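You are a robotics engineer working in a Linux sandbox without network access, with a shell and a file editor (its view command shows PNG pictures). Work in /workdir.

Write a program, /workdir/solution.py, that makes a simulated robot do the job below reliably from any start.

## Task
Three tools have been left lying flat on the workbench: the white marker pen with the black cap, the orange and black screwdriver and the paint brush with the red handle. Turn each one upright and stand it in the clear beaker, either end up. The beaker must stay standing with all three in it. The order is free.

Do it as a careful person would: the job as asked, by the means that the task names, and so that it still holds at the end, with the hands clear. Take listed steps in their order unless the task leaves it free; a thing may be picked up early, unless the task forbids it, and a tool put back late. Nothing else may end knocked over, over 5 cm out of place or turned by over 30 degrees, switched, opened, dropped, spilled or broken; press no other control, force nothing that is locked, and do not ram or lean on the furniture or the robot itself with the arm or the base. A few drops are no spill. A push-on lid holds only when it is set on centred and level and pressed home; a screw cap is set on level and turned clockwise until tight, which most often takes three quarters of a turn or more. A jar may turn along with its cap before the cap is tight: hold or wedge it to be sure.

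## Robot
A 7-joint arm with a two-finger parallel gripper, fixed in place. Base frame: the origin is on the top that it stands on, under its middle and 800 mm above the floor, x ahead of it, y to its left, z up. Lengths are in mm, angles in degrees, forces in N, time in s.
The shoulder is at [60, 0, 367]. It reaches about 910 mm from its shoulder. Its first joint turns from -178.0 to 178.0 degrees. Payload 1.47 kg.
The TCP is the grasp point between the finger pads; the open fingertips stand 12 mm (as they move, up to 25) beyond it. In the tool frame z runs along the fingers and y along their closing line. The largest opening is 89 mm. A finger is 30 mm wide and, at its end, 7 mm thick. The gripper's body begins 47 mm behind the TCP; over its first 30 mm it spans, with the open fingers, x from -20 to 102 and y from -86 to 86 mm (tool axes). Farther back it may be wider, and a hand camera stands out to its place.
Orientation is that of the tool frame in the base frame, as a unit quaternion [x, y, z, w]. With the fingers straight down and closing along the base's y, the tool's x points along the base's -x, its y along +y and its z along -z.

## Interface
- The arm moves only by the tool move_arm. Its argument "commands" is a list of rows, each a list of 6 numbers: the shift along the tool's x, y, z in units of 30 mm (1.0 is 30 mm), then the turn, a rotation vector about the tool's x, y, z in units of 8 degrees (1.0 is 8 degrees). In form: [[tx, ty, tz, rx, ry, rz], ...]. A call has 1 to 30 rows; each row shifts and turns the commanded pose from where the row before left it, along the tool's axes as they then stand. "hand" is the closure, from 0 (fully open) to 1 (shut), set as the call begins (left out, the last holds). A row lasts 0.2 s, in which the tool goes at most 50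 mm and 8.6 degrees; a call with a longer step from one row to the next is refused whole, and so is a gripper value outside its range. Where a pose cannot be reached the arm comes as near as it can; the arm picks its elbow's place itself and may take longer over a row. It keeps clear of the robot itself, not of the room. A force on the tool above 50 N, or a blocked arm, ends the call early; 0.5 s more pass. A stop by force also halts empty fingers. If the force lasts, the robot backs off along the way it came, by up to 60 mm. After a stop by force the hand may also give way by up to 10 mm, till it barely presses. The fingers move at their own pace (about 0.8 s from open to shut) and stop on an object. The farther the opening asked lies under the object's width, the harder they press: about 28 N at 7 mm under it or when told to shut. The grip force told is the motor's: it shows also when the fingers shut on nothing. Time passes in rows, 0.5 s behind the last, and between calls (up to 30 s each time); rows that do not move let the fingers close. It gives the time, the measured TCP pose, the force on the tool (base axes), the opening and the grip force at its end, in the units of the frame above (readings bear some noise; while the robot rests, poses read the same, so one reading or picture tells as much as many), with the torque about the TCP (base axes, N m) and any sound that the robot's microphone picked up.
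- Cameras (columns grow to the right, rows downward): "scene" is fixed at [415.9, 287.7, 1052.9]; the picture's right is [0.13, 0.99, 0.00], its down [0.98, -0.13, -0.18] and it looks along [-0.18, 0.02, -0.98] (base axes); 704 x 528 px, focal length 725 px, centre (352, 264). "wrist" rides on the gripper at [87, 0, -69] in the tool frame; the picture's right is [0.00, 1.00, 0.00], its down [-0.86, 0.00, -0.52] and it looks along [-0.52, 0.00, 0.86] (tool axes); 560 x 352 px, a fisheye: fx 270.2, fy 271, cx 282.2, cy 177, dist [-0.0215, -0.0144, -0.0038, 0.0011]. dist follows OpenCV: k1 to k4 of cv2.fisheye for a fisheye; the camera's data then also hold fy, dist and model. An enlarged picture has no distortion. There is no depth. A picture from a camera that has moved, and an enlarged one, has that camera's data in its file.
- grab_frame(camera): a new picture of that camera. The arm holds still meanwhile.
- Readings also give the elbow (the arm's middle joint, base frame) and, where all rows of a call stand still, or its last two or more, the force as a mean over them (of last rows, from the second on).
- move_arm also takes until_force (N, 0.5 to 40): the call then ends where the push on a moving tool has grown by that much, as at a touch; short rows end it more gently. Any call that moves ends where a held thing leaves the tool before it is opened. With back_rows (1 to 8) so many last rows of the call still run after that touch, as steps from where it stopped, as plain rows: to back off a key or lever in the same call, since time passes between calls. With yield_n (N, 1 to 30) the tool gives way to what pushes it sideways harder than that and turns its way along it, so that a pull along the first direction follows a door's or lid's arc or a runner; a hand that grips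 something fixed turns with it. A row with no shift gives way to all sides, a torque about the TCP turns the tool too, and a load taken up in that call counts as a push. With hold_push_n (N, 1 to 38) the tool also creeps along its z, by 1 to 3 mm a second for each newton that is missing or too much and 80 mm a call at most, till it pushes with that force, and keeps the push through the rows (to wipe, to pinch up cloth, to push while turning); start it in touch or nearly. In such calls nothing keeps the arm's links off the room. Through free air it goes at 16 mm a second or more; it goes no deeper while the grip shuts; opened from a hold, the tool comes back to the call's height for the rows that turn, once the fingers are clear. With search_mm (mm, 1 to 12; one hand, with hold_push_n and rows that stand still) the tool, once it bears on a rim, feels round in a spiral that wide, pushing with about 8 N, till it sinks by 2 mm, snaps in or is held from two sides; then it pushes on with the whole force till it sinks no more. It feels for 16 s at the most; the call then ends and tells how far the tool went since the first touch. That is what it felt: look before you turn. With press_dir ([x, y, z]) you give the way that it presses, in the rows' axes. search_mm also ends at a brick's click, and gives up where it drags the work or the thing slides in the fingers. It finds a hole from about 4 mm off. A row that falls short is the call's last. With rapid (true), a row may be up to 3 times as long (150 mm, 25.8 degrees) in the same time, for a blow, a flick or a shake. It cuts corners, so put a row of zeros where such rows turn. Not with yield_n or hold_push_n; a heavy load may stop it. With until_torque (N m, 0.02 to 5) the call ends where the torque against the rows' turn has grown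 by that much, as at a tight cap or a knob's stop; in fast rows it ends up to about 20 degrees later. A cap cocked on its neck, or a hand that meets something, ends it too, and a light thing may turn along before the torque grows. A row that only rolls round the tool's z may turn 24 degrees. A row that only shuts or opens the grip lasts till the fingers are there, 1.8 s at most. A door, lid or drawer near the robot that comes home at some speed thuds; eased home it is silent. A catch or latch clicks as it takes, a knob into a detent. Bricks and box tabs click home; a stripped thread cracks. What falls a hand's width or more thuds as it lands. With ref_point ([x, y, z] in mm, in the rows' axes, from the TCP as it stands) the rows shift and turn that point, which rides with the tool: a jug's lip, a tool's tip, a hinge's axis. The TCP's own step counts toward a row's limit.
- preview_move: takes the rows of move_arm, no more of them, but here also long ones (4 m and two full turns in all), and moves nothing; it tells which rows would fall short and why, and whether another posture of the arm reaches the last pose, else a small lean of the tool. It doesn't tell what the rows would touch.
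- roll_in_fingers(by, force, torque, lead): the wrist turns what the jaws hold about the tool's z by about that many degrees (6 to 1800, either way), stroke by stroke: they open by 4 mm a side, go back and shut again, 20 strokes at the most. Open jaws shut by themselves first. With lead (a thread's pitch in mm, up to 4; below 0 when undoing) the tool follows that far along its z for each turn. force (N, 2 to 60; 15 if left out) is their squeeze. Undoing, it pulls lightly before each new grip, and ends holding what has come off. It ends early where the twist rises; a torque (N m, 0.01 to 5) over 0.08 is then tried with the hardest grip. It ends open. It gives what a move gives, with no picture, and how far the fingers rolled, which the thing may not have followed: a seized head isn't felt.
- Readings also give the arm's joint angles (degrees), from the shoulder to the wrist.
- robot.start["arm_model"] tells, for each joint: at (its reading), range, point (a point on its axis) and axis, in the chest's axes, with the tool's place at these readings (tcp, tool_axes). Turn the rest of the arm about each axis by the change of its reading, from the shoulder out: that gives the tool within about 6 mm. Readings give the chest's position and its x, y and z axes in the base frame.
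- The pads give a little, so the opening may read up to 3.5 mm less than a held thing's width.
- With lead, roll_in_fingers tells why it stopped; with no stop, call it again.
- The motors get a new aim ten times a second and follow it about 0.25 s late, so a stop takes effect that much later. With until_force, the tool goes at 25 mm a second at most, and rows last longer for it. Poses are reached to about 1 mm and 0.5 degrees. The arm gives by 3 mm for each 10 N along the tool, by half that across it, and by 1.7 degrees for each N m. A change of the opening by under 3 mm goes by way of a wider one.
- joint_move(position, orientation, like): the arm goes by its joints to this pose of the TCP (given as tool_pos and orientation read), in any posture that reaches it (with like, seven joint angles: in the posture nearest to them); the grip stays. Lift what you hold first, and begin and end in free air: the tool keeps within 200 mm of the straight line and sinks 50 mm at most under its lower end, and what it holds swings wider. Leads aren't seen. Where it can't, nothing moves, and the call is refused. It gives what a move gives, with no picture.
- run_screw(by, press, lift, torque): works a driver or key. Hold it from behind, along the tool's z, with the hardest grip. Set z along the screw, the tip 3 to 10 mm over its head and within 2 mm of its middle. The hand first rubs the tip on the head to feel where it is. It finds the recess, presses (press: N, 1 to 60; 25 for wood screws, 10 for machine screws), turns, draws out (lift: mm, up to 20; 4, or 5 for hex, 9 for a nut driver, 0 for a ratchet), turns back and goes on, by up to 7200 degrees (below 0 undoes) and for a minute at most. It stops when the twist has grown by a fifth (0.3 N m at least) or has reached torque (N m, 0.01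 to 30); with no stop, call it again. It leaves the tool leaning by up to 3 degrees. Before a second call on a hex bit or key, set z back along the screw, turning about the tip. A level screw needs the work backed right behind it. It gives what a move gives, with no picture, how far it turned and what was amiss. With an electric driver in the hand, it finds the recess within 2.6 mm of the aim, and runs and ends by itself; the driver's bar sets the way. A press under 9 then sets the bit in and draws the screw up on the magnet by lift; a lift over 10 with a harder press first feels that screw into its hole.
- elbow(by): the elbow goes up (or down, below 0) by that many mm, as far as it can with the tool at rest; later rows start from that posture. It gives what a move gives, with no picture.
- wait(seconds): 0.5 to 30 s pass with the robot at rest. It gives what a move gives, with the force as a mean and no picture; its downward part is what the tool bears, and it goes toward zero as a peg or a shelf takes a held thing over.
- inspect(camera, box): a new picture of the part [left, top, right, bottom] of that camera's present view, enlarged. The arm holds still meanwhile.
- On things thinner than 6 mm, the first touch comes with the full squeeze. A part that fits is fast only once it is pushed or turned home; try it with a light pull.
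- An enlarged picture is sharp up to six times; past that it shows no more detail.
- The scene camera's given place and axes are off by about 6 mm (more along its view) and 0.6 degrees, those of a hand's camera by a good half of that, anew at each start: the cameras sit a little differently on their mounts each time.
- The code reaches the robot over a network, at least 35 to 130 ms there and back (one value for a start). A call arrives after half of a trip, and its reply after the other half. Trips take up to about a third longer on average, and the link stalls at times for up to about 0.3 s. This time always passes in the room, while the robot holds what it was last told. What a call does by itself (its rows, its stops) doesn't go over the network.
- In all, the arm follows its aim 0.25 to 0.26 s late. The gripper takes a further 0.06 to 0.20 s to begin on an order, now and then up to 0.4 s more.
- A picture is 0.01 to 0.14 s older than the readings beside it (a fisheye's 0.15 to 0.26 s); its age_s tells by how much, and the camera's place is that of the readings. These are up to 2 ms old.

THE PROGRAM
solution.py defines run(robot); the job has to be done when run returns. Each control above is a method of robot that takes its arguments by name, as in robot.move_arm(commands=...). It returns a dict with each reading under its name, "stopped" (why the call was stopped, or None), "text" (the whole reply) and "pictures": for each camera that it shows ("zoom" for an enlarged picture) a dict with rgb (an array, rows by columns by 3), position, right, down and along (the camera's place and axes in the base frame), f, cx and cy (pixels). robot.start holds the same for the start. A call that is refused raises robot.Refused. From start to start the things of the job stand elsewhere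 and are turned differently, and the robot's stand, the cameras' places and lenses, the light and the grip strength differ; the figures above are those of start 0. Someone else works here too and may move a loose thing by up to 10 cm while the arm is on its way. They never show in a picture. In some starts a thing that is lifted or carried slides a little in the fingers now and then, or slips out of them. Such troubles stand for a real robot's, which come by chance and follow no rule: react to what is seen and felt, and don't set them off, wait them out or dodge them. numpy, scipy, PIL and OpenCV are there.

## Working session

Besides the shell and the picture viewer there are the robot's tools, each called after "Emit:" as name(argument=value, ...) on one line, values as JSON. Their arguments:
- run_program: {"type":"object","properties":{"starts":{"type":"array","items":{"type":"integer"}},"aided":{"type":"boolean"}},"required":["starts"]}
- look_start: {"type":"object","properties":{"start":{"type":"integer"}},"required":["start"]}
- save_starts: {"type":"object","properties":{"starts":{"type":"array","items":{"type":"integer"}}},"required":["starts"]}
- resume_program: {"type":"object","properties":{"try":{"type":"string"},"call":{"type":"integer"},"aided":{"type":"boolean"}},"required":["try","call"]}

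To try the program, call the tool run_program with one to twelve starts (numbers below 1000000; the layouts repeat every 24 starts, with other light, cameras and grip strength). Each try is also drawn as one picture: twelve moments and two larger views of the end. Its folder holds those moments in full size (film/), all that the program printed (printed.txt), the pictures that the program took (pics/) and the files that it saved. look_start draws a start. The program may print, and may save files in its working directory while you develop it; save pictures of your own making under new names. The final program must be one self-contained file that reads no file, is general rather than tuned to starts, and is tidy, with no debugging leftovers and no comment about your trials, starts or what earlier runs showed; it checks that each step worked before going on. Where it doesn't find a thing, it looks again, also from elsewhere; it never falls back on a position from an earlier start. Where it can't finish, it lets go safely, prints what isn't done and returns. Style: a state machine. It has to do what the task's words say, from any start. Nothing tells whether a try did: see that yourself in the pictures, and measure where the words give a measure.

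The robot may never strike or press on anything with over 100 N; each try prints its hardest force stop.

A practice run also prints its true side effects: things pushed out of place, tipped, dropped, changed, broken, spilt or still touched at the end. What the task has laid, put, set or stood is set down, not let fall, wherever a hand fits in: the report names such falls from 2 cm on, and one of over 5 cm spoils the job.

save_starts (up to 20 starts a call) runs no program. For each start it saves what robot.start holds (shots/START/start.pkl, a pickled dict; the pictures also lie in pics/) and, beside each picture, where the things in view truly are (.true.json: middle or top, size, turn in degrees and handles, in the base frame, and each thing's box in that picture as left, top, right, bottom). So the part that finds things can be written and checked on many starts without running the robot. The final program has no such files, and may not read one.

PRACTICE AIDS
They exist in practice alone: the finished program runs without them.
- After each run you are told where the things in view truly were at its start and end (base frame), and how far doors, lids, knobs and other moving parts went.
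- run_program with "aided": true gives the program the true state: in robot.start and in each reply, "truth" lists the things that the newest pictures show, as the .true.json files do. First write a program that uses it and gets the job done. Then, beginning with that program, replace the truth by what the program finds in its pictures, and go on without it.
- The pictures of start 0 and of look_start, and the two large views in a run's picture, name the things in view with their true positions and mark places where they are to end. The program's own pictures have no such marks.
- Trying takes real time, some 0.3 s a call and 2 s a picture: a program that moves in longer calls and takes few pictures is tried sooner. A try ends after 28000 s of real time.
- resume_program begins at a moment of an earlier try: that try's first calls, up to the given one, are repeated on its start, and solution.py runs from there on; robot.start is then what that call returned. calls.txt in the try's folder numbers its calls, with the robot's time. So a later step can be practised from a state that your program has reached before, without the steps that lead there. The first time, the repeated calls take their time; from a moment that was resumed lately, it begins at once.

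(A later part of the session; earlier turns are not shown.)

Emit:
run_program(starts=[1,2,5,6,7,9,10,11], aided=true)

```text
start 1: the program ran to its end; ended at 255 s after 156 calls; force stops 0; side effects: none; picture: runs/009_start1/film.png
truly, at the start (base frame, mm): marker pen middle [494.0, 411.0, 8.0], turned -135.0 degrees; lab beaker middle [378.0, 334.0, 48.0], turned 74.0 degrees; cross screwdriver middle [242.0, 260.0, 15.0], turned 140.0 degrees; grease brush middle [529.0, 594.0, 8.0], turned -73.0 degrees
truly, at the end (base frame, mm): marker pen middle [395.0, 330.0, 79.0], turned 153.0 degrees; lab beaker middle [377.0, 333.0, 48.0], turned 74.0 degrees; cross screwdriver middle [376.0, 337.0, 105.0], turned -38.0 degrees; grease brush middle [388.0, 315.0, 114.0], turned 6.0 degrees
truly, parts that move: clip jaw turns from 0 (shut) to 20 (open) degrees: -0 at the start, -0 to -0 on the way, -0 at the end; clip jaw turns from 0 (shut) to 20 (open) degrees: -0 at the start, -0 to -0 on the way, -0 at the end; clip jaw turns from 0 (shut) to 20 (open) degrees: -0 at the start, -0 to -0 on the way, -0 at the end; parts scale tare button slides from 0 (shut) to 2 (open) mm: -0 at the start, -0 to -0 on the way, -0 at the end; clip jaw turns from 0 (shut) to 20 (open) degrees: -0 at the start, -0 to -0 on the way, -0 at the end
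{'survey': 6, 'choose': 6, 'calibrate': 1, 'approach': 4, 'grip': 3, 'carry': 3, 'aim': 3, 'insert': 3, 'release': 3, 'check': 3, 'finish': 1, 'report': 1} 156 calls

start 2: the program ran to its end; ended at 305 s after 179 calls; force stops 0; side effects: none; picture: runs/009_start2/film.png
truly, at the start (base frame, mm): marker pen middle [424.0, 340.0, 8.0], turned -135.0 degrees; lab beaker middle [274.0, 141.0, 48.0], turned 66.0 degrees; cross screwdriver middle [210.0, 286.0, 15.0], turned 35.0 degrees; grease brush middle [559.0, 524.0, 8.0], turned 80.0 degrees
truly, at the end (base frame, mm): marker pen middle [275.0, 165.0, 79.0], turned 171.0 degrees; lab beaker middle [272.0, 142.0, 48.0], turned 69.0 degrees; cross screwdriver middle [256.0, 145.0, 106.0], turned 176.0 degrees; grease brush middle [272.0, 144.0, 112.0], turned 148.0 degrees
truly, parts that move: clip jaw turns from 0 (shut) to 20 (open) degrees: -0 at the start, -0 to -0 on the way, -0 at the end; clip jaw turns from 0 (shut) to 20 (open) degrees: -0 at the start, -0 to -0 on the way, -0 at the end; clip jaw turns from 0 (shut) to 20 (open) degrees: -0 at the start, -0 to -0 on the way, -0 at the end; parts scale tare button slides from 0 (shut) to 2 (open) mm: -0 at the start, -0 to -0 on the way, -0 at the end; clip jaw turns from 0 (shut) to 20 (open) degrees: -0 at the start, -0 to -0 on the way, -0 at the end
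{'survey': 7, 'choose': 7, 'calibrate': 1, 'approach': 5, 'grip': 4, 'carry': 3, 'aim': 3, 'insert': 3, 'release': 3, 'check': 3, 'lay_down': 1, 'let_go': 1, 'finish': 1, 'report': 1} 179 calls

start 5: the program ran to its end; ended at 377 s after 242 calls; force stops 0; side effects: none; picture: runs/009_start5/film.png
truly, at the start (base frame, mm): marker pen middle [459.0, 376.0, 8.0], turned -135.0 degrees; lab beaker middle [235.0, 363.0, 48.0], turned 66.0 degrees; cross screwdriver middle [247.0, 248.0, 15.0], turned -135.0 degrees; grease brush middle [511.0, 578.0, 8.0], turned -34.0 degrees; clip jaw middle [355.0, 87.0, 13.0], turned to -0.0 degrees (shut 0.0, open 20.0); housing lid middle [495.0, 212.0, 56.0], turned -132.0 degrees; clip jaw middle [432.0, 93.0, 13.0], turned to -0.0 degrees (shut 0.0, open 20.0); mounting clip middle [361.0, 99.0, 10.0], turned -115.0 degrees; clip jaw middle [428.0, 6.0, 13.0], turned to -0.0 degrees (shut 0.0, open 20.0); mounting clip middle [445.0, 92.0, 10.0], turned 175.0 degrees; mounting clip middle [421.0, 18.0, 10.0], turned -60.0 degrees; spacer middle [343.0, 11.0, 8.0], turned -95.0 degrees; housing lid middle [576.0, 138.0, 56.0], turned -140.0 degrees; module housing middle [498.0, 216.0, 26.0], turned -132.0 degrees; spacer middle [258.0, -25.0, 8.0], turned -135.0 degrees; module housing middle [580.0, 142.0, 26.0], turned -140.0 degrees
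truly, at the end (base frame, mm): marker pen middle [231.0, 380.0, 79.0], turned -176.0 degrees; lab beaker middle [218.0, 379.0, 48.0], turned 68.0 degrees; cross screwdriver middle [202.0, 384.0, 106.0], turned 156.0 degrees; grease brush middle [516.0, 583.0, 8.0], turned -37.0 degrees; marker cap middle [230.0, 382.0, 26.0], turned -176.0 degrees
truly, parts that move: clip jaw turns from 0 (shut) to 20 (open) degrees: -0 at the start, -0 to -0 on the way, -0 at the end; clip jaw turns from 0 (shut) to 20 (open) degrees: -0 at the start, -0 to -0 on the way, -0 at the end; clip jaw turns from 0 (shut) to 20 (open) degrees: -0 at the start, -0 to -0 on the way, -0 at the end; parts scale tare button slides from 0 (shut) to 2 (open) mm: -0 at the start, -0 to -0 on the way, -0 at the end
Not done: the paint brush is not in the beaker; too many attempts failed.
{'survey': 13, 'choose': 13, 'calibrate': 1, 'approach': 11, 'grip': 11, 'lay_down': 1, 'let_go': 9, 'carry': 2, 'aim': 2, 'insert': 2, 'release': 2, 'check': 2, 'finish': 1, 'report': 1} 242 calls

start 6: the program ran to its end; ended at 190 s after 131 calls; force stops 0; side effects: none; picture: runs/009_start6/film.png
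truly, at the start (base frame, mm): marker pen middle [459.0, 376.0, 8.0], turned -135.0 degrees; lab beaker middle [357.0, 444.0, 48.0], turned -20.0 degrees; cross screwdriver middle [231.0, 302.0, 15.0], turned -160.0 degrees; grease brush middle [535.0, 518.0, 8.0], turned -142.0 degrees; housing lid middle [495.0, 212.0, 56.0], turned -132.0 degrees; mounting clip middle [361.0, 99.0, 10.0], turned -115.0 degrees; clip jaw middle [355.0, 87.0, 13.0], turned to -0.0 degrees (shut 0.0, open 20.0); marker cap middle [497.0, 339.0, 8.0], turned -135.0 degrees; module housing middle [498.0, 216.0, 26.0], turned -132.0 degrees; clip jaw middle [432.0, 93.0, 13.0], turned to -0.0 degrees (shut 0.0, open 20.0); mounting clip middle [445.0, 92.0, 10.0], turned 175.0 degrees
truly, at the end (base frame, mm): marker pen middle [459.0, 376.0, 8.0], turned -135.0 degrees; lab beaker middle [362.0, 383.0, 48.0], turned -20.0 degrees; cross screwdriver middle [189.0, 298.0, 15.0], turned -163.0 degrees; grease brush middle [535.0, 518.0, 8.0], turned -142.0 degrees
truly, parts that move: clip jaw turns from 0 (shut) to 20 (open) degrees: -0 at the start, -0 to -0 on the way, -0 at the end; clip jaw turns from 0 (shut) to 20 (open) degrees: -0 at the start, -0 to -0 on the way, -0 at the end; parts scale tare button slides from 0 (shut) to 2 (open) mm: -0 at the start, -0 to -0 on the way, -0 at the end; clip jaw turns from 0 (shut) to 20 (open) degrees: -0 at the start, -0 to -0 on the way, -0 at the end; clip jaw turns from 0 (shut) to 20 (open) degrees: -0 at the start, -0 to -0 on the way, -0 at the end
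The arm is held up: no clear way
The arm is held up: no clear way
The arm is held up: no clear way
The arm is held up: no clear way
The arm is held up: no clear way
The arm is held up: no clear way
The arm is held up: no clear way
The arm is held up: no clear way
The arm is held up: no clear way
The arm is held up: no clear way
Not done: the screwdriver is not in the beaker; too much went wrong.
Not done: the marker pen is not in the beaker; too much went wrong.
Not done: the paint brush is not in the beaker; too much went wrong.
{'survey': 6, 'choose': 6, 'calibrate': 1, 'approach': 4, 'grip': 4, 'carry': 4, 'after_block': 9, 'put_back': 9, 'lay_down': 9, 'let_go': 4, 'give_up': 1, 'finish': 1, 'report': 1} 131 calls

start 7: the program ran to its end; ended at 504 s after 321 calls; force stops 0; side effects: none; picture: runs/009_start7/film.png
truly, at the start (base frame, mm): marker pen middle [494.0, 411.0, 8.0], turned -135.0 degrees; lab beaker middle [391.0, 306.0, 48.0], turned -156.0 degrees; cross screwdriver middle [222.0, 290.0, 15.0], turned -126.0 degrees; grease brush middle [546.0, 618.0, 8.0], turned 70.0 degrees; housing lid middle [530.0, 247.0, 56.0], turned -132.0 degrees; clip jaw middle [390.0, 122.0, 13.0], turned to -0.0 degrees (shut 0.0, open 20.0); module housing middle [534.0, 251.0, 26.0], turned -132.0 degrees; mounting clip middle [396.0, 134.0, 10.0], turned -115.0 degrees; clip jaw middle [467.0, 129.0, 13.0], turned to -0.0 degrees (shut 0.0, open 20.0); housing lid middle [611.0, 173.0, 56.0], turned -140.0 degrees; mounting clip middle [481.0, 127.0, 10.0], turned 175.0 degrees; marker cap middle [533.0, 374.0, 8.0], turned -135.0 degrees
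truly, at the end (base frame, mm): marker pen middle [403.0, 302.0, 80.0], turned 11.0 degrees; lab beaker middle [413.0, 323.0, 48.0], turned -172.0 degrees; cross screwdriver middle [430.0, 307.0, 104.0], turned -47.0 degrees; grease brush middle [401.0, 325.0, 114.0], turned -31.0 degrees
truly, parts that move: clip jaw turns from 0 (shut) to 20 (open) degrees: -0 at the start, -0 to -0 on the way, -0 at the end; clip jaw turns from 0 (shut) to 20 (open) degrees: -0 at the start, -0 to -0 on the way, -0 at the end; clip jaw turns from 0 (shut) to 20 (open) degrees: -0 at the start, -0 to -0 on the way, -0 at the end; parts scale tare button slides from 0 (shut) to 2 (open) mm: -0 at the start, -0 to -0 on the way, -0 at the end; clip jaw turns from 0 (shut) to 20 (open) degrees: -0 at the start, -0 to -0 on the way, -0 at the end
The marker pen has not reached the beaker's floor.
The marker pen has not reached the beaker's floor.
The marker pen has not reached the beaker's floor.
{'survey': 11, 'choose': 11, 'calibrate': 1, 'approach': 9, 'grip': 9, 'lay_down': 3, 'let_go': 6, 'carry': 9, 'aim': 7, 'insert': 6, 'release': 3, 'check': 3, 'withdraw': 5, 'put_back': 1, 'finish': 1, 'report': 1} 321 calls

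start 9: the program ran to its end; ended at 338 s after 218 calls; force stops 0; side effects: none; picture: runs/009_start9/film.png
truly, at the start (base frame, mm): marker pen middle [494.0, 411.0, 8.0], turned -135.0 degrees; lab beaker middle [373.0, 414.0, 48.0], turned 146.0 degrees; cross screwdriver middle [276.0, 263.0, 15.0], turned -124.0 degrees; grease brush middle [460.0, 576.0, 8.0], turned -155.0 degrees; housing lid middle [530.0, 247.0, 56.0], turned -132.0 degrees; marker cap middle [533.0, 374.0, 8.0], turned -135.0 degrees; module housing middle [534.0, 251.0, 26.0], turned -132.0 degrees; housing lid middle [611.0, 173.0, 56.0], turned -140.0 degrees; mounting clip middle [396.0, 134.0, 10.0], turned -115.0 degrees; clip jaw middle [390.0, 122.0, 13.0], turned to -0.0 degrees (shut 0.0, open 20.0); clip jaw middle [467.0, 129.0, 13.0], turned to -0.0 degrees (shut 0.0, open 20.0); mounting clip middle [481.0, 127.0, 10.0], turned 175.0 degrees; test card middle [643.0, 368.0, 0.0], turned -131.0 degrees; module housing middle [615.0, 177.0, 26.0], turned -140.0 degrees
truly, at the end (base frame, mm): marker pen middle [390.0, 420.0, 79.0], turned 147.0 degrees; lab beaker middle [373.0, 413.0, 48.0], turned 146.0 degrees; cross screwdriver middle [370.0, 416.0, 105.0], turned -17.0 degrees; grease brush middle [383.0, 396.0, 114.0], turned 118.0 degrees
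truly, parts that move: clip jaw turns from 0 (shut) to 20 (open) degrees: -0 at the start, -0 to -0 on the way, -0 at the end; clip jaw turns from 0 (shut) to 20 (open) degrees: -0 at the start, -0 to -0 on the way, -0 at the end; parts scale tare button slides from 0 (shut) to 2 (open) mm: -0 at the start, -0 to -0 on the way, -0 at the end; clip jaw turns from 0 (shut) to 20 (open) degrees: -0 at the start, -0 to -0 on the way, -0 at the end; clip jaw turns from 0 (shut) to 20 (open) degrees: -0 at the start, -0 to -0 on the way, -0 at the end
The screwdriver has slipped out of the fingers.
{'survey': 9, 'choose': 9, 'calibrate': 1, 'approach': 7, 'grip': 7, 'after_drop': 1, 'let_go': 3, 'carry': 3, 'aim': 3, 'insert': 3, 'release': 3, 'check': 3, 'lay_down': 2, 'finish': 1, 'report': 1} 218 calls

start 10: the program ran to its end; ended at 368 s after 230 calls; force stops 0; side effects: none; picture: runs/009_start10/film.png
truly, at the start (base frame, mm): marker pen middle [459.0, 376.0, 8.0], turned -135.0 degrees; lab beaker middle [333.0, 435.0, 48.0], turned -55.0 degrees; cross screwdriver middle [208.0, 199.0, 15.0], turned -58.0 degrees; grease brush middle [518.0, 525.0, 8.0], turned 158.0 degrees
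truly, at the end (base frame, mm): marker pen middle [347.0, 436.0, 80.0], turned -16.0 degrees; lab beaker middle [344.0, 416.0, 48.0], turned -51.0 degrees; cross screwdriver middle [360.0, 423.0, 105.0], turned 70.0 degrees; grease brush middle [324.0, 417.0, 114.0], turned -3.0 degrees
truly, parts that move: parts scale tare button slides from 0 (shut) to 2 (open) mm: -0 at the start, -0 to -0 on the way, -0 at the end; clip jaw turns from 0 (shut) to 20 (open) degrees: -0 at the start, -0 to -0 on the way, -0 at the end; clip jaw turns from 0 (shut) to 20 (open) degrees: -0 at the start, -0 to -0 on the way, -0 at the end; clip jaw turns from 0 (shut) to 20 (open) degrees: -0 at the start, -0 to -0 on the way, -0 at the end; clip jaw turns from 0 (shut) to 20 (open) degrees: -0 at the start, -0 to -0 on the way, -0 at the end
The marker pen has slipped out of the fingers.
The arm is held up: no clear way
{'survey': 9, 'choose': 9, 'calibrate': 1, 'approach': 7, 'grip': 6, 'carry': 5, 'aim': 4, 'insert': 3, 'release': 3, 'check': 3, 'lay_down': 3, 'after_drop': 1, 'let_go': 2, 'withdraw': 1, 'after_block': 1, 'put_back': 1, 'finish': 1, 'report': 1} 230 calls

start 11: the program ran to its end; ended at 376 s after 244 calls; force stops 0; side effects: screwdriver on the floor; grease brush on the floor; marker on the floor; marker/cap on the floor; beaker broken; grease brush was dropped, not set down; picture: runs/009_start11/film.png
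truly, at the start (base frame, mm): marker pen middle [423.0, 340.0, 8.0], turned -135.0 degrees; lab beaker middle [280.0, 404.0, 48.0], turned 90.0 degrees; cross screwdriver middle [213.0, 274.0, 15.0], turned -70.0 degrees; grease brush middle [481.0, 496.0, 8.0], turned -35.0 degrees; housing lid middle [459.0, 176.0, 56.0], turned -132.0 degrees; housing lid middle [540.0, 103.0, 56.0], turned -140.0 degrees; module housing middle [463.0, 180.0, 26.0], turned -132.0 degrees; module housing middle [544.0, 106.0, 26.0], turned -140.0 degrees; clip jaw middle [396.0, 58.0, 13.0], turned to -0.0 degrees (shut 0.0, open 20.0); mounting clip middle [410.0, 57.0, 10.0], turned 175.0 degrees; marker cap middle [462.0, 304.0, 8.0], turned -135.0 degrees; mounting clip middle [325.0, 64.0, 10.0], turned -115.0 degrees; clip jaw middle [319.0, 51.0, 13.0], turned to -0.0 degrees (shut 0.0, open 20.0); mounting clip middle [385.0, -18.0, 10.0], turned -60.0 degrees; clip jaw middle [392.0, -30.0, 13.0], turned to -0.0 degrees (shut 0.0, open 20.0); test card middle [573.0, 297.0, 0.0], turned -131.0 degrees
truly, at the end (base frame, mm): marker pen middle [167.0, 651.0, -791.0], turned -102.0 degrees; lab beaker middle [4267.0, -5194.0, -60754.0], turned 130.0 degrees; cross screwdriver middle [73.0, 590.0, -782.0], turned 89.0 degrees; grease brush middle [193.0, 458.0, -786.0], turned 174.0 degrees
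truly, parts that move: clip jaw turns from 0 (shut) to 20 (open) degrees: -0 at the start, -0 to -0 on the way, -0 at the end; clip jaw turns from 0 (shut) to 20 (open) degrees: -0 at the start, -0 to -0 on the way, -0 at the end; clip jaw turns from 0 (shut) to 20 (open) degrees: -0 at the start, -0 to -0 on the way, -0 at the end; parts scale tare button slides from 0 (shut) to 2 (open) mm: -0 at the start, -0 to -0 on the way, -0 at the end; clip jaw turns from 0 (shut) to 20 (open) degrees: -0 at the start, -0 to -0 on the way, -0 at the end
The paint brush has not reached the beaker's floor.
The screwdriver was put in the beaker, but the last look did not show it there.
The marker pen was put in the beaker, but the last look did not show it there.
The paint brush was put in the beaker, but the last look did not show it there.
{'survey': 7, 'choose': 7, 'calibrate': 1, 'approach': 5, 'grip': 5, 'carry': 8, 'aim': 8, 'insert': 4, 'release': 3, 'check': 3, 'withdraw': 5, 'put_back': 1, 'lay_down': 2, 'let_go': 2, 'finish': 1, 'report': 1} 244 calls
```

```bash
cd /workdir; grep -v "lying" runs/009_start11/trace.txt | cut -c1-200
```

```text
    0 #0 == survey  
      beaker [279.6 410.6] q 0.62/5 last 0.19 err [-0.4  4.6]
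    3 #2 == choose  
    3 #2 == calibrate  
      beaker [280.2 405.1] q 0.97/6 last 0.97 err [ 0.2 -0.9]
      beaker [281.3 406.5] q 0.72/6 last 0.72 err [1.3 0.5]
      beaker [280.1 407.3] q 0.96/6 last 0.96 err [0.1 1.3]
      calibrated [280.1 406.3   0. ] (array([-0.4,  0.4, -1.3]), [-0.06, -0.13, 0.02]) err [0.1 0.3]
   24 #12 == survey  
      beaker [280.1 406.3] q 0.61/6 last 0.61 err [0.1 0.3]
   28 #15 == choose  
   28 #15 == approach screwdriver ((136.0, 42, -12, False), '')
   41 #23 == grip screwdriver 
      held q 0.95 grip 143 foot moved [0.  0.5 1.8] turn [-0.   2.1 -0. ] err [ 0.4  0.9 -2.8] tilt -2.0 (true 0)
   49 #31 == carry screwdriver 
      held q 0.89 grip 142 foot moved [ 1.2 -1.   0.4] turn [-0.  -0.5  0.3] err [-1.4 -0.2  0.9] tilt 89.4 (true 92)
      beaker [279.8 406.4] q 0.67/6 last 0.67 err [-0.2  0.4]
   56 #34 == aim screwdriver (np.float64(-30.0), array([ 0.5, -0.3, -0.4,  0.2]), array([ -5. ,   2.9, -12.8,   7.4]), 'room', np.float64(14.4))
      held q 0.91 grip 141 foot moved [-0.5 -0.  -0.4] turn [-0.  -0.1 -0.3] err [-1.2  0.2 -0.2] tilt 89.5 (true 91)
      beaker [278.8 407.4] q 0.51/6 last 0.50 err [-1.2  1.4]
   62 #39 == insert screwdriver 
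      held q 0.90 grip 142 foot moved [ 0.3 -0.2  1.3] turn [-0.   0.6  0.1] err [-0.8  1.2  0.8] tilt 88.7 (true 91)
      beaker [280.7 406.1] q 0.76/6 last 0.76 err [0.7 0.1]
   71 #43 == release screwdriver 
      [stop] #45 move_arm stopped in row 7: the force on the tool changed by as much a F [0.0, 0.1, 0.1] z 145.7 w 5.9
   79 #48 == check screwdriver 
      beaker [279.7 406.6] q 0.65/6 last 0.65 err [-0.3  0.6]
      beaker [279.4 406.7] q 0.54/6 last 0.54 err [-0.6  0.7]
      standing screwdriver q 0.74 foot [-5.1  2.4  4.1] mouth [-14.4   7.9] was [-5.1  3.1] [-12.7   7.4] err [-1.3  1.4  1.4] tilt 83.1 (true 85)
   86 #54 == survey screwdriver 
      beaker [279.9 406.6] q 0.52/6 last 0.51 err [-0.1  0.6]
   90 #56 == choose screwdriver 
   90 #56 == approach marker pen ((118.0, 25, 5, False), '')
  101 #63 == grip marker pen 
      held q 0.81 grip 119 foot moved [-0.2  0.4  0.8] turn [ 0.   0.4 -0.3] err [ 0.4 -0.2 -0.2] tilt -0.4 (true 0)
  106 #69 == carry marker pen 
      held q 0.84 grip 119 foot moved [ 0.5 -0.2  0.7] turn [ 0.   0.3 -0.4] err [1.4 1.  0. ] tilt 89.5 (true 90)
      beaker [281.1 403.6] q 0.41/6 last 0.39 err [ 1.1 -2.4]
      standing screwdriver q 0.97 foot [-10.3  10.3   4.5] mouth [-14.8   8.7] was [-5.1  2.4] [-14.4   7.9] err [ 0.6 -1.9  2.4] tilt 86.9 (true 85)
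  112 #72 == aim marker pen (np.float64(337.5), array([ 12.7, -10.3,  11.8,  -9.3]), array([18.2, 11.3,  7.4, 20.1]), 'room', np.float64(6.2))
      held q 0.82 grip 119 foot moved [-0.1  0.  -0.3] turn [-0.   0.3 -0.2] err [-0.2  1.8  0.5] tilt 88.8 (true 90)
      beaker [276.3 408.7] q 0.35/6 last 0.35 err [-3.7  2.7]
  116 #75 == withdraw marker pen 
  118 #77 == carry marker pen 
      held q 0.81 grip 119 foot moved [ 0.1 -0.  -0. ] turn [-0.   0.2  0.1] err [-0.5  1.6  0.1] tilt 89.5 (true 89)
      beaker [276.4 402.9] q 0.44/6 last 0.44 err [-3.6 -3.1]
      standing screwdriver q 0.91 foot [-8.1 11.4  4.2] mouth [-10.5  10.9] was [-10.3  10.3] [-14.8   8.7] err [ 0.6 -0.4  2.1] tilt 88.5 (true 85)
  120 #80 == aim marker pen (np.float64(330.0), array([ 11. , -12.5,  10.4, -12.1]), array([20.9,  4.7, 13.6, 16.6]), 'room', np.float64(5.9))
      held q 0.83 grip 118 foot moved [-0.2  0.1 -0.5] turn [0.  0.1 0.2] err [-1.1  1.8  0.5] tilt 89.5 (true 89)
      beaker [276.8 409. ] q 0.36/6 last 0.35 err [-3.2  3. ]
  124 #83 == withdraw marker pen 
  126 #85 == carry marker pen 
      held q 0.82 grip 119 foot moved [-0.2 -0.2  0.4] turn [ 0.   0.  -0.1] err [ 0.   1.6 -0.3] tilt 89.5 (true 89)
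      beaker [280.9 403.6] q 0.44/6 last 0.39 err [ 0.9 -2.4]
      standing screwdriver q 0.97 foot [-9.9  9.8  4.5] mouth [-14.6   8.9] was [-8.1 11.4] [-10.5  10.9] err [ 0.6 -1.7  2.4] tilt 87.0 (true 85)
  129 #88 == aim marker pen (np.float64(337.5), array([ 13.3, -10.1,  12.3,  -8.5]), array([18.3, 11.1,  7.6, 20. ]), 'room', np.float64(5.9))
      held q 0.83 grip 119 foot moved [ 0.   0.1 -0.7] turn [-0.   0.1  0.3] err [-1.1  1.3 -0.5] tilt 89.4 (true 89)
      beaker [276.3 408.6] q 0.37/6 last 0.34 err [-3.7  2.6]
  133 #91 == withdraw marker pen 
  136 #93 == put_back marker pen 
  136 #93 == lay_down marker pen 
  146 #97 == let_go marker pen 
  150 #100 == survey marker pen 
      beaker [279.9 406.6] q 0.50/6 last 0.50 err [-0.1  0.6]
  154 #102 == choose marker pen 
  154 #102 == approach marker pen ((72.0, 0, 7, False), 'RELAY')
  166 #109 == grip marker pen 
  172 #115 == lay_down marker pen 
      [stop] #119 move_arm stopped in row 5: the force on the tool changed by as much a F [0.0, 0.0, 0.1] z 29.0 w 17.0
  178 #119 == let_go marker pen 
  182 #122 == survey marker pen 
      beaker [279.9 406.6] q 0.50/6 last 0.50 err [-0.1  0.6]
  187 #124 == choose marker pen 
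  187 #124 == approach marker pen ((118.0, 42, 0, False), '')
  198 #131 == grip marker pen 
      held q 0.92 grip 125 foot moved [ 0.  -0.2 -0.3] turn [ 0.  -0.4  0.4] err [ 0.2 -0.3  0.3] tilt 0.4 (true 0)
  205 #138 == carry marker pen 
      held q 0.98 grip 125 foot moved [ 2.2 -0.5  2.6] turn [ 0.  -0.6 -0. ] err [3.8 0.7 1.4] tilt 89.5 (true 89)
      beaker [280.  406.8] q 0.62/6 last 0.62 err [0.  0.8]
      standing screwdriver q 0.81 foot [-5.4  2.3  4.3] mouth [-13.4   7.6] was [-9.9  9.8] [-14.6   8.9] err [0.4 1.2 1.7] tilt 83.9 (true 85)
  211 #141 == aim marker pen (np.float64(-15.0), array([ 17.7, -10.8,  13.2,  -9.2]), array([19.1,  9.7,  9. , 19.4]), 'room', np.float64(2.1))
      held q 0.99 grip 123 foot moved [ 1.  -0.4  0.8] turn [ 0.  -1.1 -0.2] err [ 6.  -0.9  2.6] tilt 88.1 (true 86)
      beaker [280.9 406.3] q 0.64/6 last 0.64 err [0.9 0.3]
  216 #145 == insert marker pen 
      held q 0.82 grip 122 foot moved [ 4.2  0.4 14.7] turn [-0.   6.8  0.3] err [11.1 -2.1  7.2] tilt 80.3 (true 85)
      beaker [280.4 406.6] q 0.71/6 last 0.70 err [0.4 0.6]
  225 #149 == release marker pen 
      [stop] #151 move_arm stopped in row 3: the force on the tool changed by as much a F [0.8, -0.4, 1.6] z 129.1 w 16.8
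  235 #154 == check marker pen 
      beaker None q 0.32/6 last 0.21 
      beaker [273.  429.7] q 0.45/6 last 0.07 err [-0.9  0.7]
      beaker [274.  429.2] q 0.61/6 last 0.60 err [0.1 0.2]
      standing marker pen q 0.75 foot [10.5 -8.6  4.1] mouth [11.2 -8.4] was [19.9 11.3] [10.6 20.3] err [0.6 1.1 0.6] tilt 89.6 (true 90)
      standing screwdriver q 0.71 foot [-9.6  4.   2.6] mouth [-9.2  4.8] was [-5.4  2.3] [-13.4   7.6] err [-2.6  3.5  1.6] tilt 89.4 (true 93)
  245 #163 == survey marker pen 
      beaker [273.6 430. ] q 0.57/6 last 0.57 err [-0.3  1. ]
  250 #166 == choose marker pen 
  250 #166 == approach paint brush ((147.0, 42, 0, False), '')
  261 #173 == grip paint brush 
      held q 0.99 grip 152 foot moved [ 0.1  0.2 -0.2] turn [ 0.  -0.1  0.2] err [0.3 0.8 1. ] tilt 0.2 (true 0)
  268 #180 == carry paint brush 
      held q 1.00 grip 152 foot moved [-0.7 -1.  -3.9] turn [ 0.  -0.9 -0.1] err [ 1.3  0.6 -0.5] tilt 89.0 (true 90)
      beaker [273.9 428.8] q 0.54/6 last 0.53 err [ 0.  -0.2]
      standing marker pen q 0.77 foot [17.6 -1.7  3.1] mouth [  7.2 -11.9] was [10.5 -8.6] [11.2 -8.4] err [-1.1 -1.2 -1.4] tilt 80.8 (true 90)
      standing screwdriver q 0.73 foot [-11.    1.3   3.4] mouth [-10.6   3.1] was [-9.6  4. ] [-9.2  4.8] err [-3.7  1.2  2.3] tilt 88.9 (true 93)
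  275 #183 == aim paint brush (np.float64(210.0), array([ 6.2, 17.9, 12.6, 13.2]), array([ 6.2, 17.9, 12.6, 13.2]), 'room', np.float64(-1.6))
      held q 1.00 grip 153 foot moved [-0.3  0.6  1. ] turn [ 0.   0.6 -0.1] err [ 1.8  0.5 -1. ] tilt 84.9 (true 87)
      beaker None q 0.22/6 last 0.00 
  279 #186 == withdraw paint brush 
  281 #188 == carry paint brush 
      held q 1.00 grip 153 foot moved [ 0.4 -2.1  1.2] turn [ 0.  -0.7  0.7] err [ 0.6  0.3 -0.3] tilt 89.1 (true 90)
      beaker [276.6 430. ] q 0.69/6 last 0.69 err [0.8 1.1]
      standing marker pen q 0.80 foot [  7.  -10.8   6.7] mouth [23.4 -2.9] was [17.6 -1.7] [  7.2 -11.9] err [ 1.6 -0.   1.6] tilt 78.1 (true 77)
      standing screwdriver q 0.48 foot [-10.2  -0.3   3.9] mouth [-1.6 17.5] was [-11.    1.3] [-10.6   3.1] err [-2.9  2.9  0.5] tilt 77.6 (true 97)
  292 #192 == aim paint brush (np.float64(-15.0), array([16.4, 12.8, 17. , 13.1]), array([16.4, 12.8, 17. , 13.1]), 'room', np.float64(-5.1))
      held q 1.00 grip 153 foot moved [0.8 0.6 0.7] turn [ 0.   0.  -0.2] err [1.9 0.1 0.4] tilt 89.3 (true 90)
      beaker [272.8 432.4] q 0.68/6 last 0.66 err [-0.8  0.5]
  299 #198 == insert paint brush 
      [stop] #200 move_arm stopped in row 2: the force on the tool changed by as much a F [0.4, -0.3, 0.4] z 226.0 w 50.8
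      [stop] #201 move_arm stopped in row 3: the force on the tool changed by as much a F [-0.1, -0.6, 0.3] z 226.0 w 50.8
      held q 0.99 grip 152 foot moved [-0.   0.  -0.1] turn [ 0.  -0.1  0.1] err [1.6 0.4 0.5] tilt 89.7 (true 89)
      beaker [271.7 440.2] q 0.54/6 last 0.54 err [1.3 0.3]
!!!! The paint brush has not reached the beaker's floor.
  306 #203 == withdraw paint brush 
  309 #205 == carry paint brush 
      held q 1.00 grip 152 foot moved [-1.1  1.1 -2.3] turn [ 0.   0.2 -0.3] err [ 1.4  0.9 -1. ] tilt 89.6 (true 89)
      beaker [270.9 439.6] q 0.56/6 last 0.52 err [ 0.5 -0.3]
      standing marker pen q 0.77 foot [23.2 -8.5  2.6] mouth [11.  17.2] was [  7.  -10.8] [23.4 -2.9] err [ 0.4 -0.5 -2.3] tilt 72.6 (true 68)
      standing screwdriver q 0.64 foot [-13.2  -0.7   6.1] mouth [-11.6  11.5] was [-10.2  -0.3] [-1.6 17.5] err [-7.4 -3.7  4.1] tilt 82.0 (true 95)
  319 #209 == aim paint brush (np.float64(165.0), array([  5.5, -17.4,   5.6, -13.9]), array([  5.5, -17.4,   5.6, -13.9]), 'room', np.float64(-1.9))
      held q 1.00 grip 153 foot moved [-0.3  0.3  0.5] turn [-0.   0.5 -0. ] err [ 1.8 -0.5 -0.5] tilt 87.8 (true 90)
      beaker [273.2 439.6] q 0.38/6 last 0.38 err [ 2.9 -0.3]
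  327 #215 == insert paint brush 
      held q 0.73 grip 153 foot moved [ 0.4  1.4 -7.1] turn [-0.  -2.6 -0.9] err [ 3.4 -0.9 -0.6] tilt 86.8 (true 90)
      beaker [260.5 443.8] q 0.50/6 last 0.49 err [-4.   2.9]
  336 #219 == release paint brush 
      [stop] #221 move_arm stopped in row 5: the force on the tool changed by as much a F [0.2, -1.0, -0.6] z 158.7 w 50.8
      [sound] ['heard: crash, thud, thud']
  344 #224 == check paint brush 
      beaker None q 0.29/6 last 0.08 
      beaker None q 0.34/6 last 0.13 
      beaker None q 0.30/6 last 0.05 
      beaker None q 0.27/6 last 0.03 
      beaker None q 0.10/6 last 0.06 
  364 #240 == survey paint brush 
      beaker None q 0.20/6 last 0.04 
  369 #243 == choose paint brush 
  369 #243 == finish paint brush 
  376 #244 == report paint brush 
!!!! The screwdriver was put in the beaker, but the last look did not show it there.
!!!! The marker pen was put in the beaker, but the last look did not show it there.
!!!! The paint brush was put in the beaker, but the last look did not show it there.
```

View /workdir/runs/009_start11/film.png

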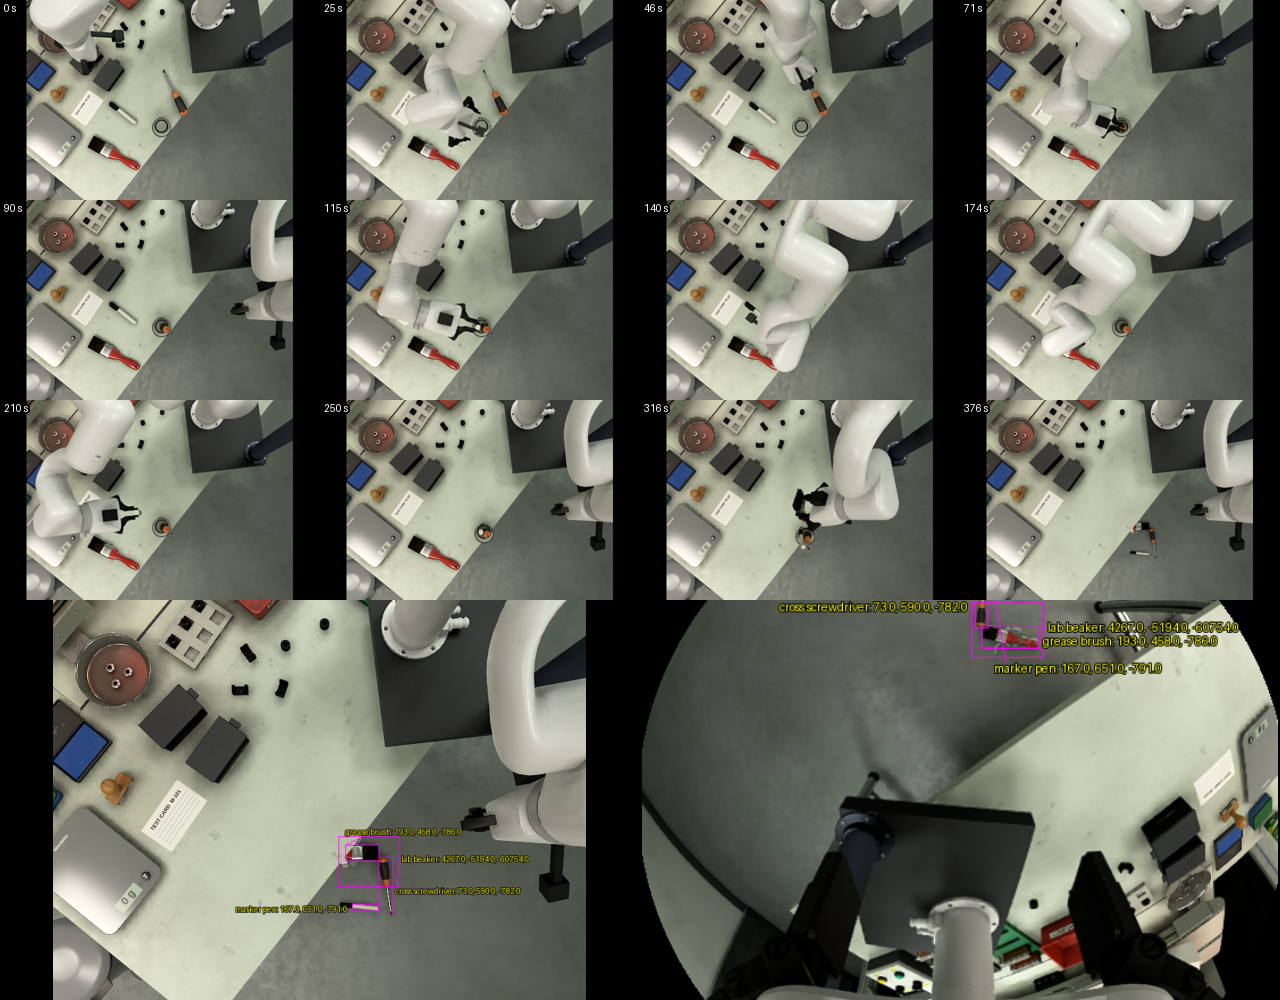

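```bash
cd /workdir; for s in 5 6; do echo "=== $s"; grep -v "lying\|standing" runs/009_start$s/trace.txt | cut -c1-170 | head -90; done
```

```text
=== 5
    0 #0 == survey  
      beaker [234.1 372.6] q 0.69/5 last 0.14 err [-1.7  7.7]
    4 #2 == choose  
    4 #2 == calibrate  
      beaker [233.2 363. ] q 0.96/6 last 0.96 err [-2.6 -1.9]
      beaker [237.7 362.4] q 0.65/6 last 0.65 err [ 1.9 -2.4]
      beaker [239.1 365.2] q 0.96/6 last 0.96 err [3.3 0.4]
      calibrated [236.1 364.2   0. ] (array([-1.5, -2.8,  3.7]), [-0.16, -0.17, -0.15]) err [ 0.2 -0.6]
   23 #11 == survey  
      beaker [236.1 364.2] q 0.69/6 last 0.69 err [ 0.2 -0.6]
   28 #14 == choose  
   28 #14 == approach screwdriver ((87.0, -12, -15, False), 'RELAY')
   40 #21 == grip screwdriver 
   45 #26 == lay_down screwdriver 
      [stop] #30 move_arm stopped in row 6: the force on the tool changed by as much a F [-0.4, 0.9, 0.9] z 35.2 w 27.2
   57 #30 == let_go screwdriver 
   61 #33 == survey screwdriver 
      beaker [236.1 364.2] q 0.69/6 last 0.69 err [ 0.3 -0.6]
   65 #35 == choose screwdriver 
   65 #35 == approach screwdriver ((136.0, 42, -5, False), '')
   76 #42 == grip screwdriver 
      held q 0.92 grip 143 foot moved [-0.9  0.1  0.2] turn [-0.   2.3 -0. ] err [ 0.  -0.8 -3.8] tilt -2.3 (true 1)
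   82 #48 == carry screwdriver 
      held q 0.84 grip 143 foot moved [-0.2  0.4 -6. ] turn [-0.  -3.3  0. ] err [-2.  -0.7  0.4] tilt 86.7 (true 96)
      beaker [236.5 364.6] q 0.68/6 last 0.68 err [ 0.7 -0.2]
   91 #52 == aim screwdriver (np.float64(-15.0), array([ 0.5, -0.3, -0.4,  0.2]), array([ -5.6,   1.5, -14.3,   3.8]), 'room', np.float64(14.3))
      held q 0.89 grip 145 foot moved [-0.1 -0.7 -0.5] turn [-0.  -0.2 -0. ] err [-1.9  0.5  0.2] tilt 89.4 (true 92)
      beaker [236.8 364.7] q 0.46/6 last 0.46 err [ 1.  -0.1]
   97 #58 == insert screwdriver 
      held q 0.84 grip 145 foot moved [ 0.1 -0.3  1. ] turn [-0.   0.4  0.1] err [-1.3  1.2  0.5] tilt 88.8 (true 91)
      beaker [236.5 364.3] q 0.67/6 last 0.67 err [ 0.7 -0.5]
  106 #62 == release screwdriver 
      [stop] #64 move_arm stopped in row 9: the force on the tool changed by as much a F [-0.8, 0.1, -0.2] z 148.7 w 6.3
  116 #67 == check screwdriver 
      beaker [236.  364.4] q 0.46/6 last 0.46 err [ 0.2 -0.4]
      beaker [235.4 363.9] q 0.62/6 last 0.62 err [-0.4 -0.9]
  124 #74 == survey screwdriver 
      beaker [235.3 364.7] q 0.54/6 last 0.53 err [-0.5 -0.1]
  127 #76 == choose screwdriver 
  127 #76 == approach marker pen ((118.0, 42, 0, False), '')
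  139 #83 == grip marker pen 
      held q 0.77 grip 125 foot moved [ 0.5 -0.3 -0.4] turn [ 0.  -0.5  0.4] err [ 0.2 -0.1  0.5] tilt 0.6 (true 0)
  147 #91 == carry marker pen 
      held q 0.85 grip 124 foot moved [2.  0.2 2.5] turn [ 0.  -0.8 -0.2] err [ 3.6 -0.1  2. ] tilt 89.0 (true 89)
      beaker [235.9 364.8] q 0.65/6 last 0.65 err [ 0.1 -0. ]
  153 #94 == aim marker pen (np.float64(-7.5), array([19.6, -3.1, 14.9, -2.3]), array([15.1, 15.2,  2.5, 21.3]), 'room', np.float64(2.9))
      held q 0.90 grip 122 foot moved [0.8 0.2 0.9] turn [ 0.  -1.  -0.1] err [ 5.5 -0.6  3.2] tilt 88.0 (true 86)
      beaker [236.7 364.5] q 0.58/6 last 0.58 err [ 0.9 -0.3]
  159 #99 == insert marker pen 
      held q 0.74 grip 122 foot moved [ 4.7 -1.1 17.7] turn [0.1 8.9 0.7] err [11.4 -1.6  6.6] tilt 78.2 (true 85)
      beaker [235.8 364.6] q 0.75/6 last 0.75 err [ 0.  -0.3]
  168 #103 == release marker pen 
      [stop] #105 move_arm stopped in row 3: the force on the tool changed by as much a F [1.6, -0.9, 1.6] z 128.1 w 16.8
  179 #108 == check marker pen 
      beaker [219.  379.9] q 0.55/6 last 0.13 err [ 0.2 -1. ]
      beaker [218.8 380. ] q 0.50/6 last 0.50 err [ 0.  -0.9]
  186 #114 == survey marker pen 
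      beaker [218.3 380.7] q 0.50/6 last 0.50 err [-0.4 -0.1]
  190 #117 == choose marker pen 
  190 #117 == approach paint brush ((79.0, 0, 7, False), 'RELAY')
  201 #124 == grip paint brush 
  205 #128 == let_go paint brush 
  209 #131 == survey paint brush 
      beaker [218.3 380.8] q 0.50/6 last 0.50 err [-0.4 -0.1]
  213 #133 == choose paint brush 
  213 #133 == approach paint brush ((79.0, 0, 7, False), 'RELAY')
  225 #140 == grip paint brush 
  229 #144 == let_go paint brush 
  232 #147 == survey paint brush 
      beaker [218.3 380.8] q 0.50/6 last 0.50 err [-0.4 -0.1]
  236 #149 == choose paint brush 
  236 #149 == approach paint brush ((79.0, 0, 7, False), 'RELAY')
  247 #156 == grip paint brush 
  250 #159 == let_go paint brush 
  254 #162 == survey paint brush 
      beaker [218.3 380.7] q 0.50/6 last 0.50 err [-0.4 -0.1]
  258 #164 == choose paint brush 
  258 #164 == approach paint brush ((79.0, 0, 7, False), 'RELAY')
  270 #171 == grip paint brush 
  274 #175 == let_go paint brush 
  278 #178 == survey paint brush 
      beaker [218.3 380.7] q 0.50/6 last 0.50 err [-0.4 -0.1]
  282 #180 == choose paint brush 
  282 #180 == approach paint brush ((79.0, 0, 7, False), 'RELAY')
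  294 #187 == grip paint brush 
  298 #191 == let_go paint brush 
  302 #194 == survey paint brush 
      beaker [218.3 380.8] q 0.50/6 last 0.50 err [-0.4 -0.1]
  306 #196 == choose paint brush 
  306 #196 == approach paint brush ((79.0, 0, 7, False), 'RELAY')
=== 6
    0 #0 == survey  
      beaker [355.4 438.8] q 0.71/5 last 0.15 err [-3.4 -4.5]
    3 #2 == choose  
    3 #2 == calibrate  
      beaker [358. 447.] q 0.95/6 last 0.95 err [-0.9  3.6]
      beaker [353.2 443.5] q 0.76/6 last 0.76 err [-5.7  0.2]
      beaker [360.6 380.3] q 0.80/6 last 0.05 err [-3.3 -2. ]
      calibrated [357.4 443.7   0. ] (array([ 3.7, -1.5, -5.5]), [-0.11, -0.07, -0.21]) err [-6.5 61.4]
   25 #12 == survey  
      beaker [362.  383.2] q 0.73/6 last 0.07 err [-1.8  0.9]
   28 #14 == choose  
   28 #14 == approach screwdriver ((136.0, 42, 19, False), '')
   39 #22 == grip screwdriver 
      held q 0.91 grip 143 foot moved [  3.5  -7.  -25.5] turn [  0.  -10.4   2.7] err [-4.   1.6  1.1] tilt 10.6 (true 13)
   47 #30 == carry screwdriver 
!!!! The arm is held up: no clear way
   47 #30 == after_block screwdriver 
   51 #32 == put_back screwdriver 
   51 #32 == lay_down screwdriver 
      [stop] #36 move_arm stopped in row 6: the force on the tool changed by as much a F [-0.3, -0.6, 0.9] z 34.3 w 6.2
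   58 #36 == let_go screwdriver 
   62 #39 == survey screwdriver 
      beaker [362.  383.2] q 0.74/6 last 0.74 err [-1.8  0.9]
   64 #41 == choose screwdriver 
   64 #41 == approach screwdriver ((136.0, 42, 19, False), '')
   76 #49 == grip screwdriver 
      held q 0.92 grip 143 foot moved [  2.5  -5.3 -18.1] turn [-0.  -7.4  2. ] err [-3.6  1.4  0.8] tilt 7.6 (true 10)
   83 #57 == carry screwdriver 
!!!! The arm is held up: no clear way
   83 #57 == after_block screwdriver 
   87 #59 == put_back screwdriver 
   87 #59 == lay_down screwdriver 
   93 #63 == let_go screwdriver 
   97 #66 == survey screwdriver 
      beaker [362.  383.2] q 0.74/6 last 0.74 err [-1.8  0.9]
  100 #68 == choose screwdriver 
  100 #68 == approach screwdriver ((136.0, 42, 12, False), '')
  112 #76 == grip screwdriver 
      held q 0.91 grip 143 foot moved [-0.1  0.5  1.9] turn [-0.   2.8 -0.3] err [-0.6 -0.6 -3.7] tilt -2.9 (true 22)
  119 #84 == carry screwdriver 
!!!! The arm is held up: no clear way
  119 #84 == after_block screwdriver 
  122 #86 == put_back screwdriver 
  122 #86 == lay_down screwdriver 
  129 #90 == let_go screwdriver 
  133 #93 == survey screwdriver 
      beaker [362.  383.2] q 0.74/6 last 0.74 err [-1.8  0.9]
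  136 #95 == choose screwdriver 
  136 #95 == approach screwdriver ((136.0, 42, 12, False), '')
  146 #102 == grip screwdriver 
      held q 0.91 grip 143 foot moved [-0.6  0.6 -9.6] turn [-0.  -1.4 -0.4] err [-0.6 -0.9 -4.8] tilt 1.5 (true 23)
  154 #110 == carry screwdriver 
!!!! The arm is held up: no clear way
  154 #110 == after_block screwdriver 
  157 #112 == put_back screwdriver 
  157 #112 == lay_down screwdriver 
!!!! The arm is held up: no clear way
  157 #112 == after_block screwdriver 
  159 #114 == put_back screwdriver 
  159 #114 == lay_down screwdriver 
!!!! The arm is held up: no clear way
  159 #114 == after_block screwdriver 
  162 #116 == put_back screwdriver 
  162 #116 == lay_down screwdriver 
!!!! The arm is held up: no clear way
  162 #116 == after_block screwdriver 
  164 #118 == put_back screwdriver 
  164 #118 == lay_down screwdriver 
!!!! The arm is held up: no clear way
  164 #118 == after_block screwdriver 
  166 #120 == put_back screwdriver 
  166 #120 == lay_down screwdriver 
!!!! The arm is held up: no clear way
  166 #120 == after_block screwdriver 
  169 #122 == put_back screwdriver 
  169 #122 == lay_down screwdriver 
!!!! The arm is held up: no clear way
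  169 #122 == give_up screwdriver 
      [stop] #125 move_arm stopped in row 25: the force on the tool changed by as much  F [0.3, -0.7, 1.3] z 32.3 w 6.2
  182 #125 == let_go screwdriver 
  186 #128 == survey screwdriver 
      beaker [362.  383.2] q 0.75/6 last 0.75 err [-1.8  0.9]
  189 #130 == choose screwdriver 
  189 #130 == finish screwdriver 
  190 #131 == report screwdriver 
!!!! Not done: the screwdriver is not in the beaker; too much went wrong.
!!!! Not done: the marker pen is not in the beaker; too much went wrong.
!!!! Not done: the paint brush is not in the beaker; too much went wrong.
```

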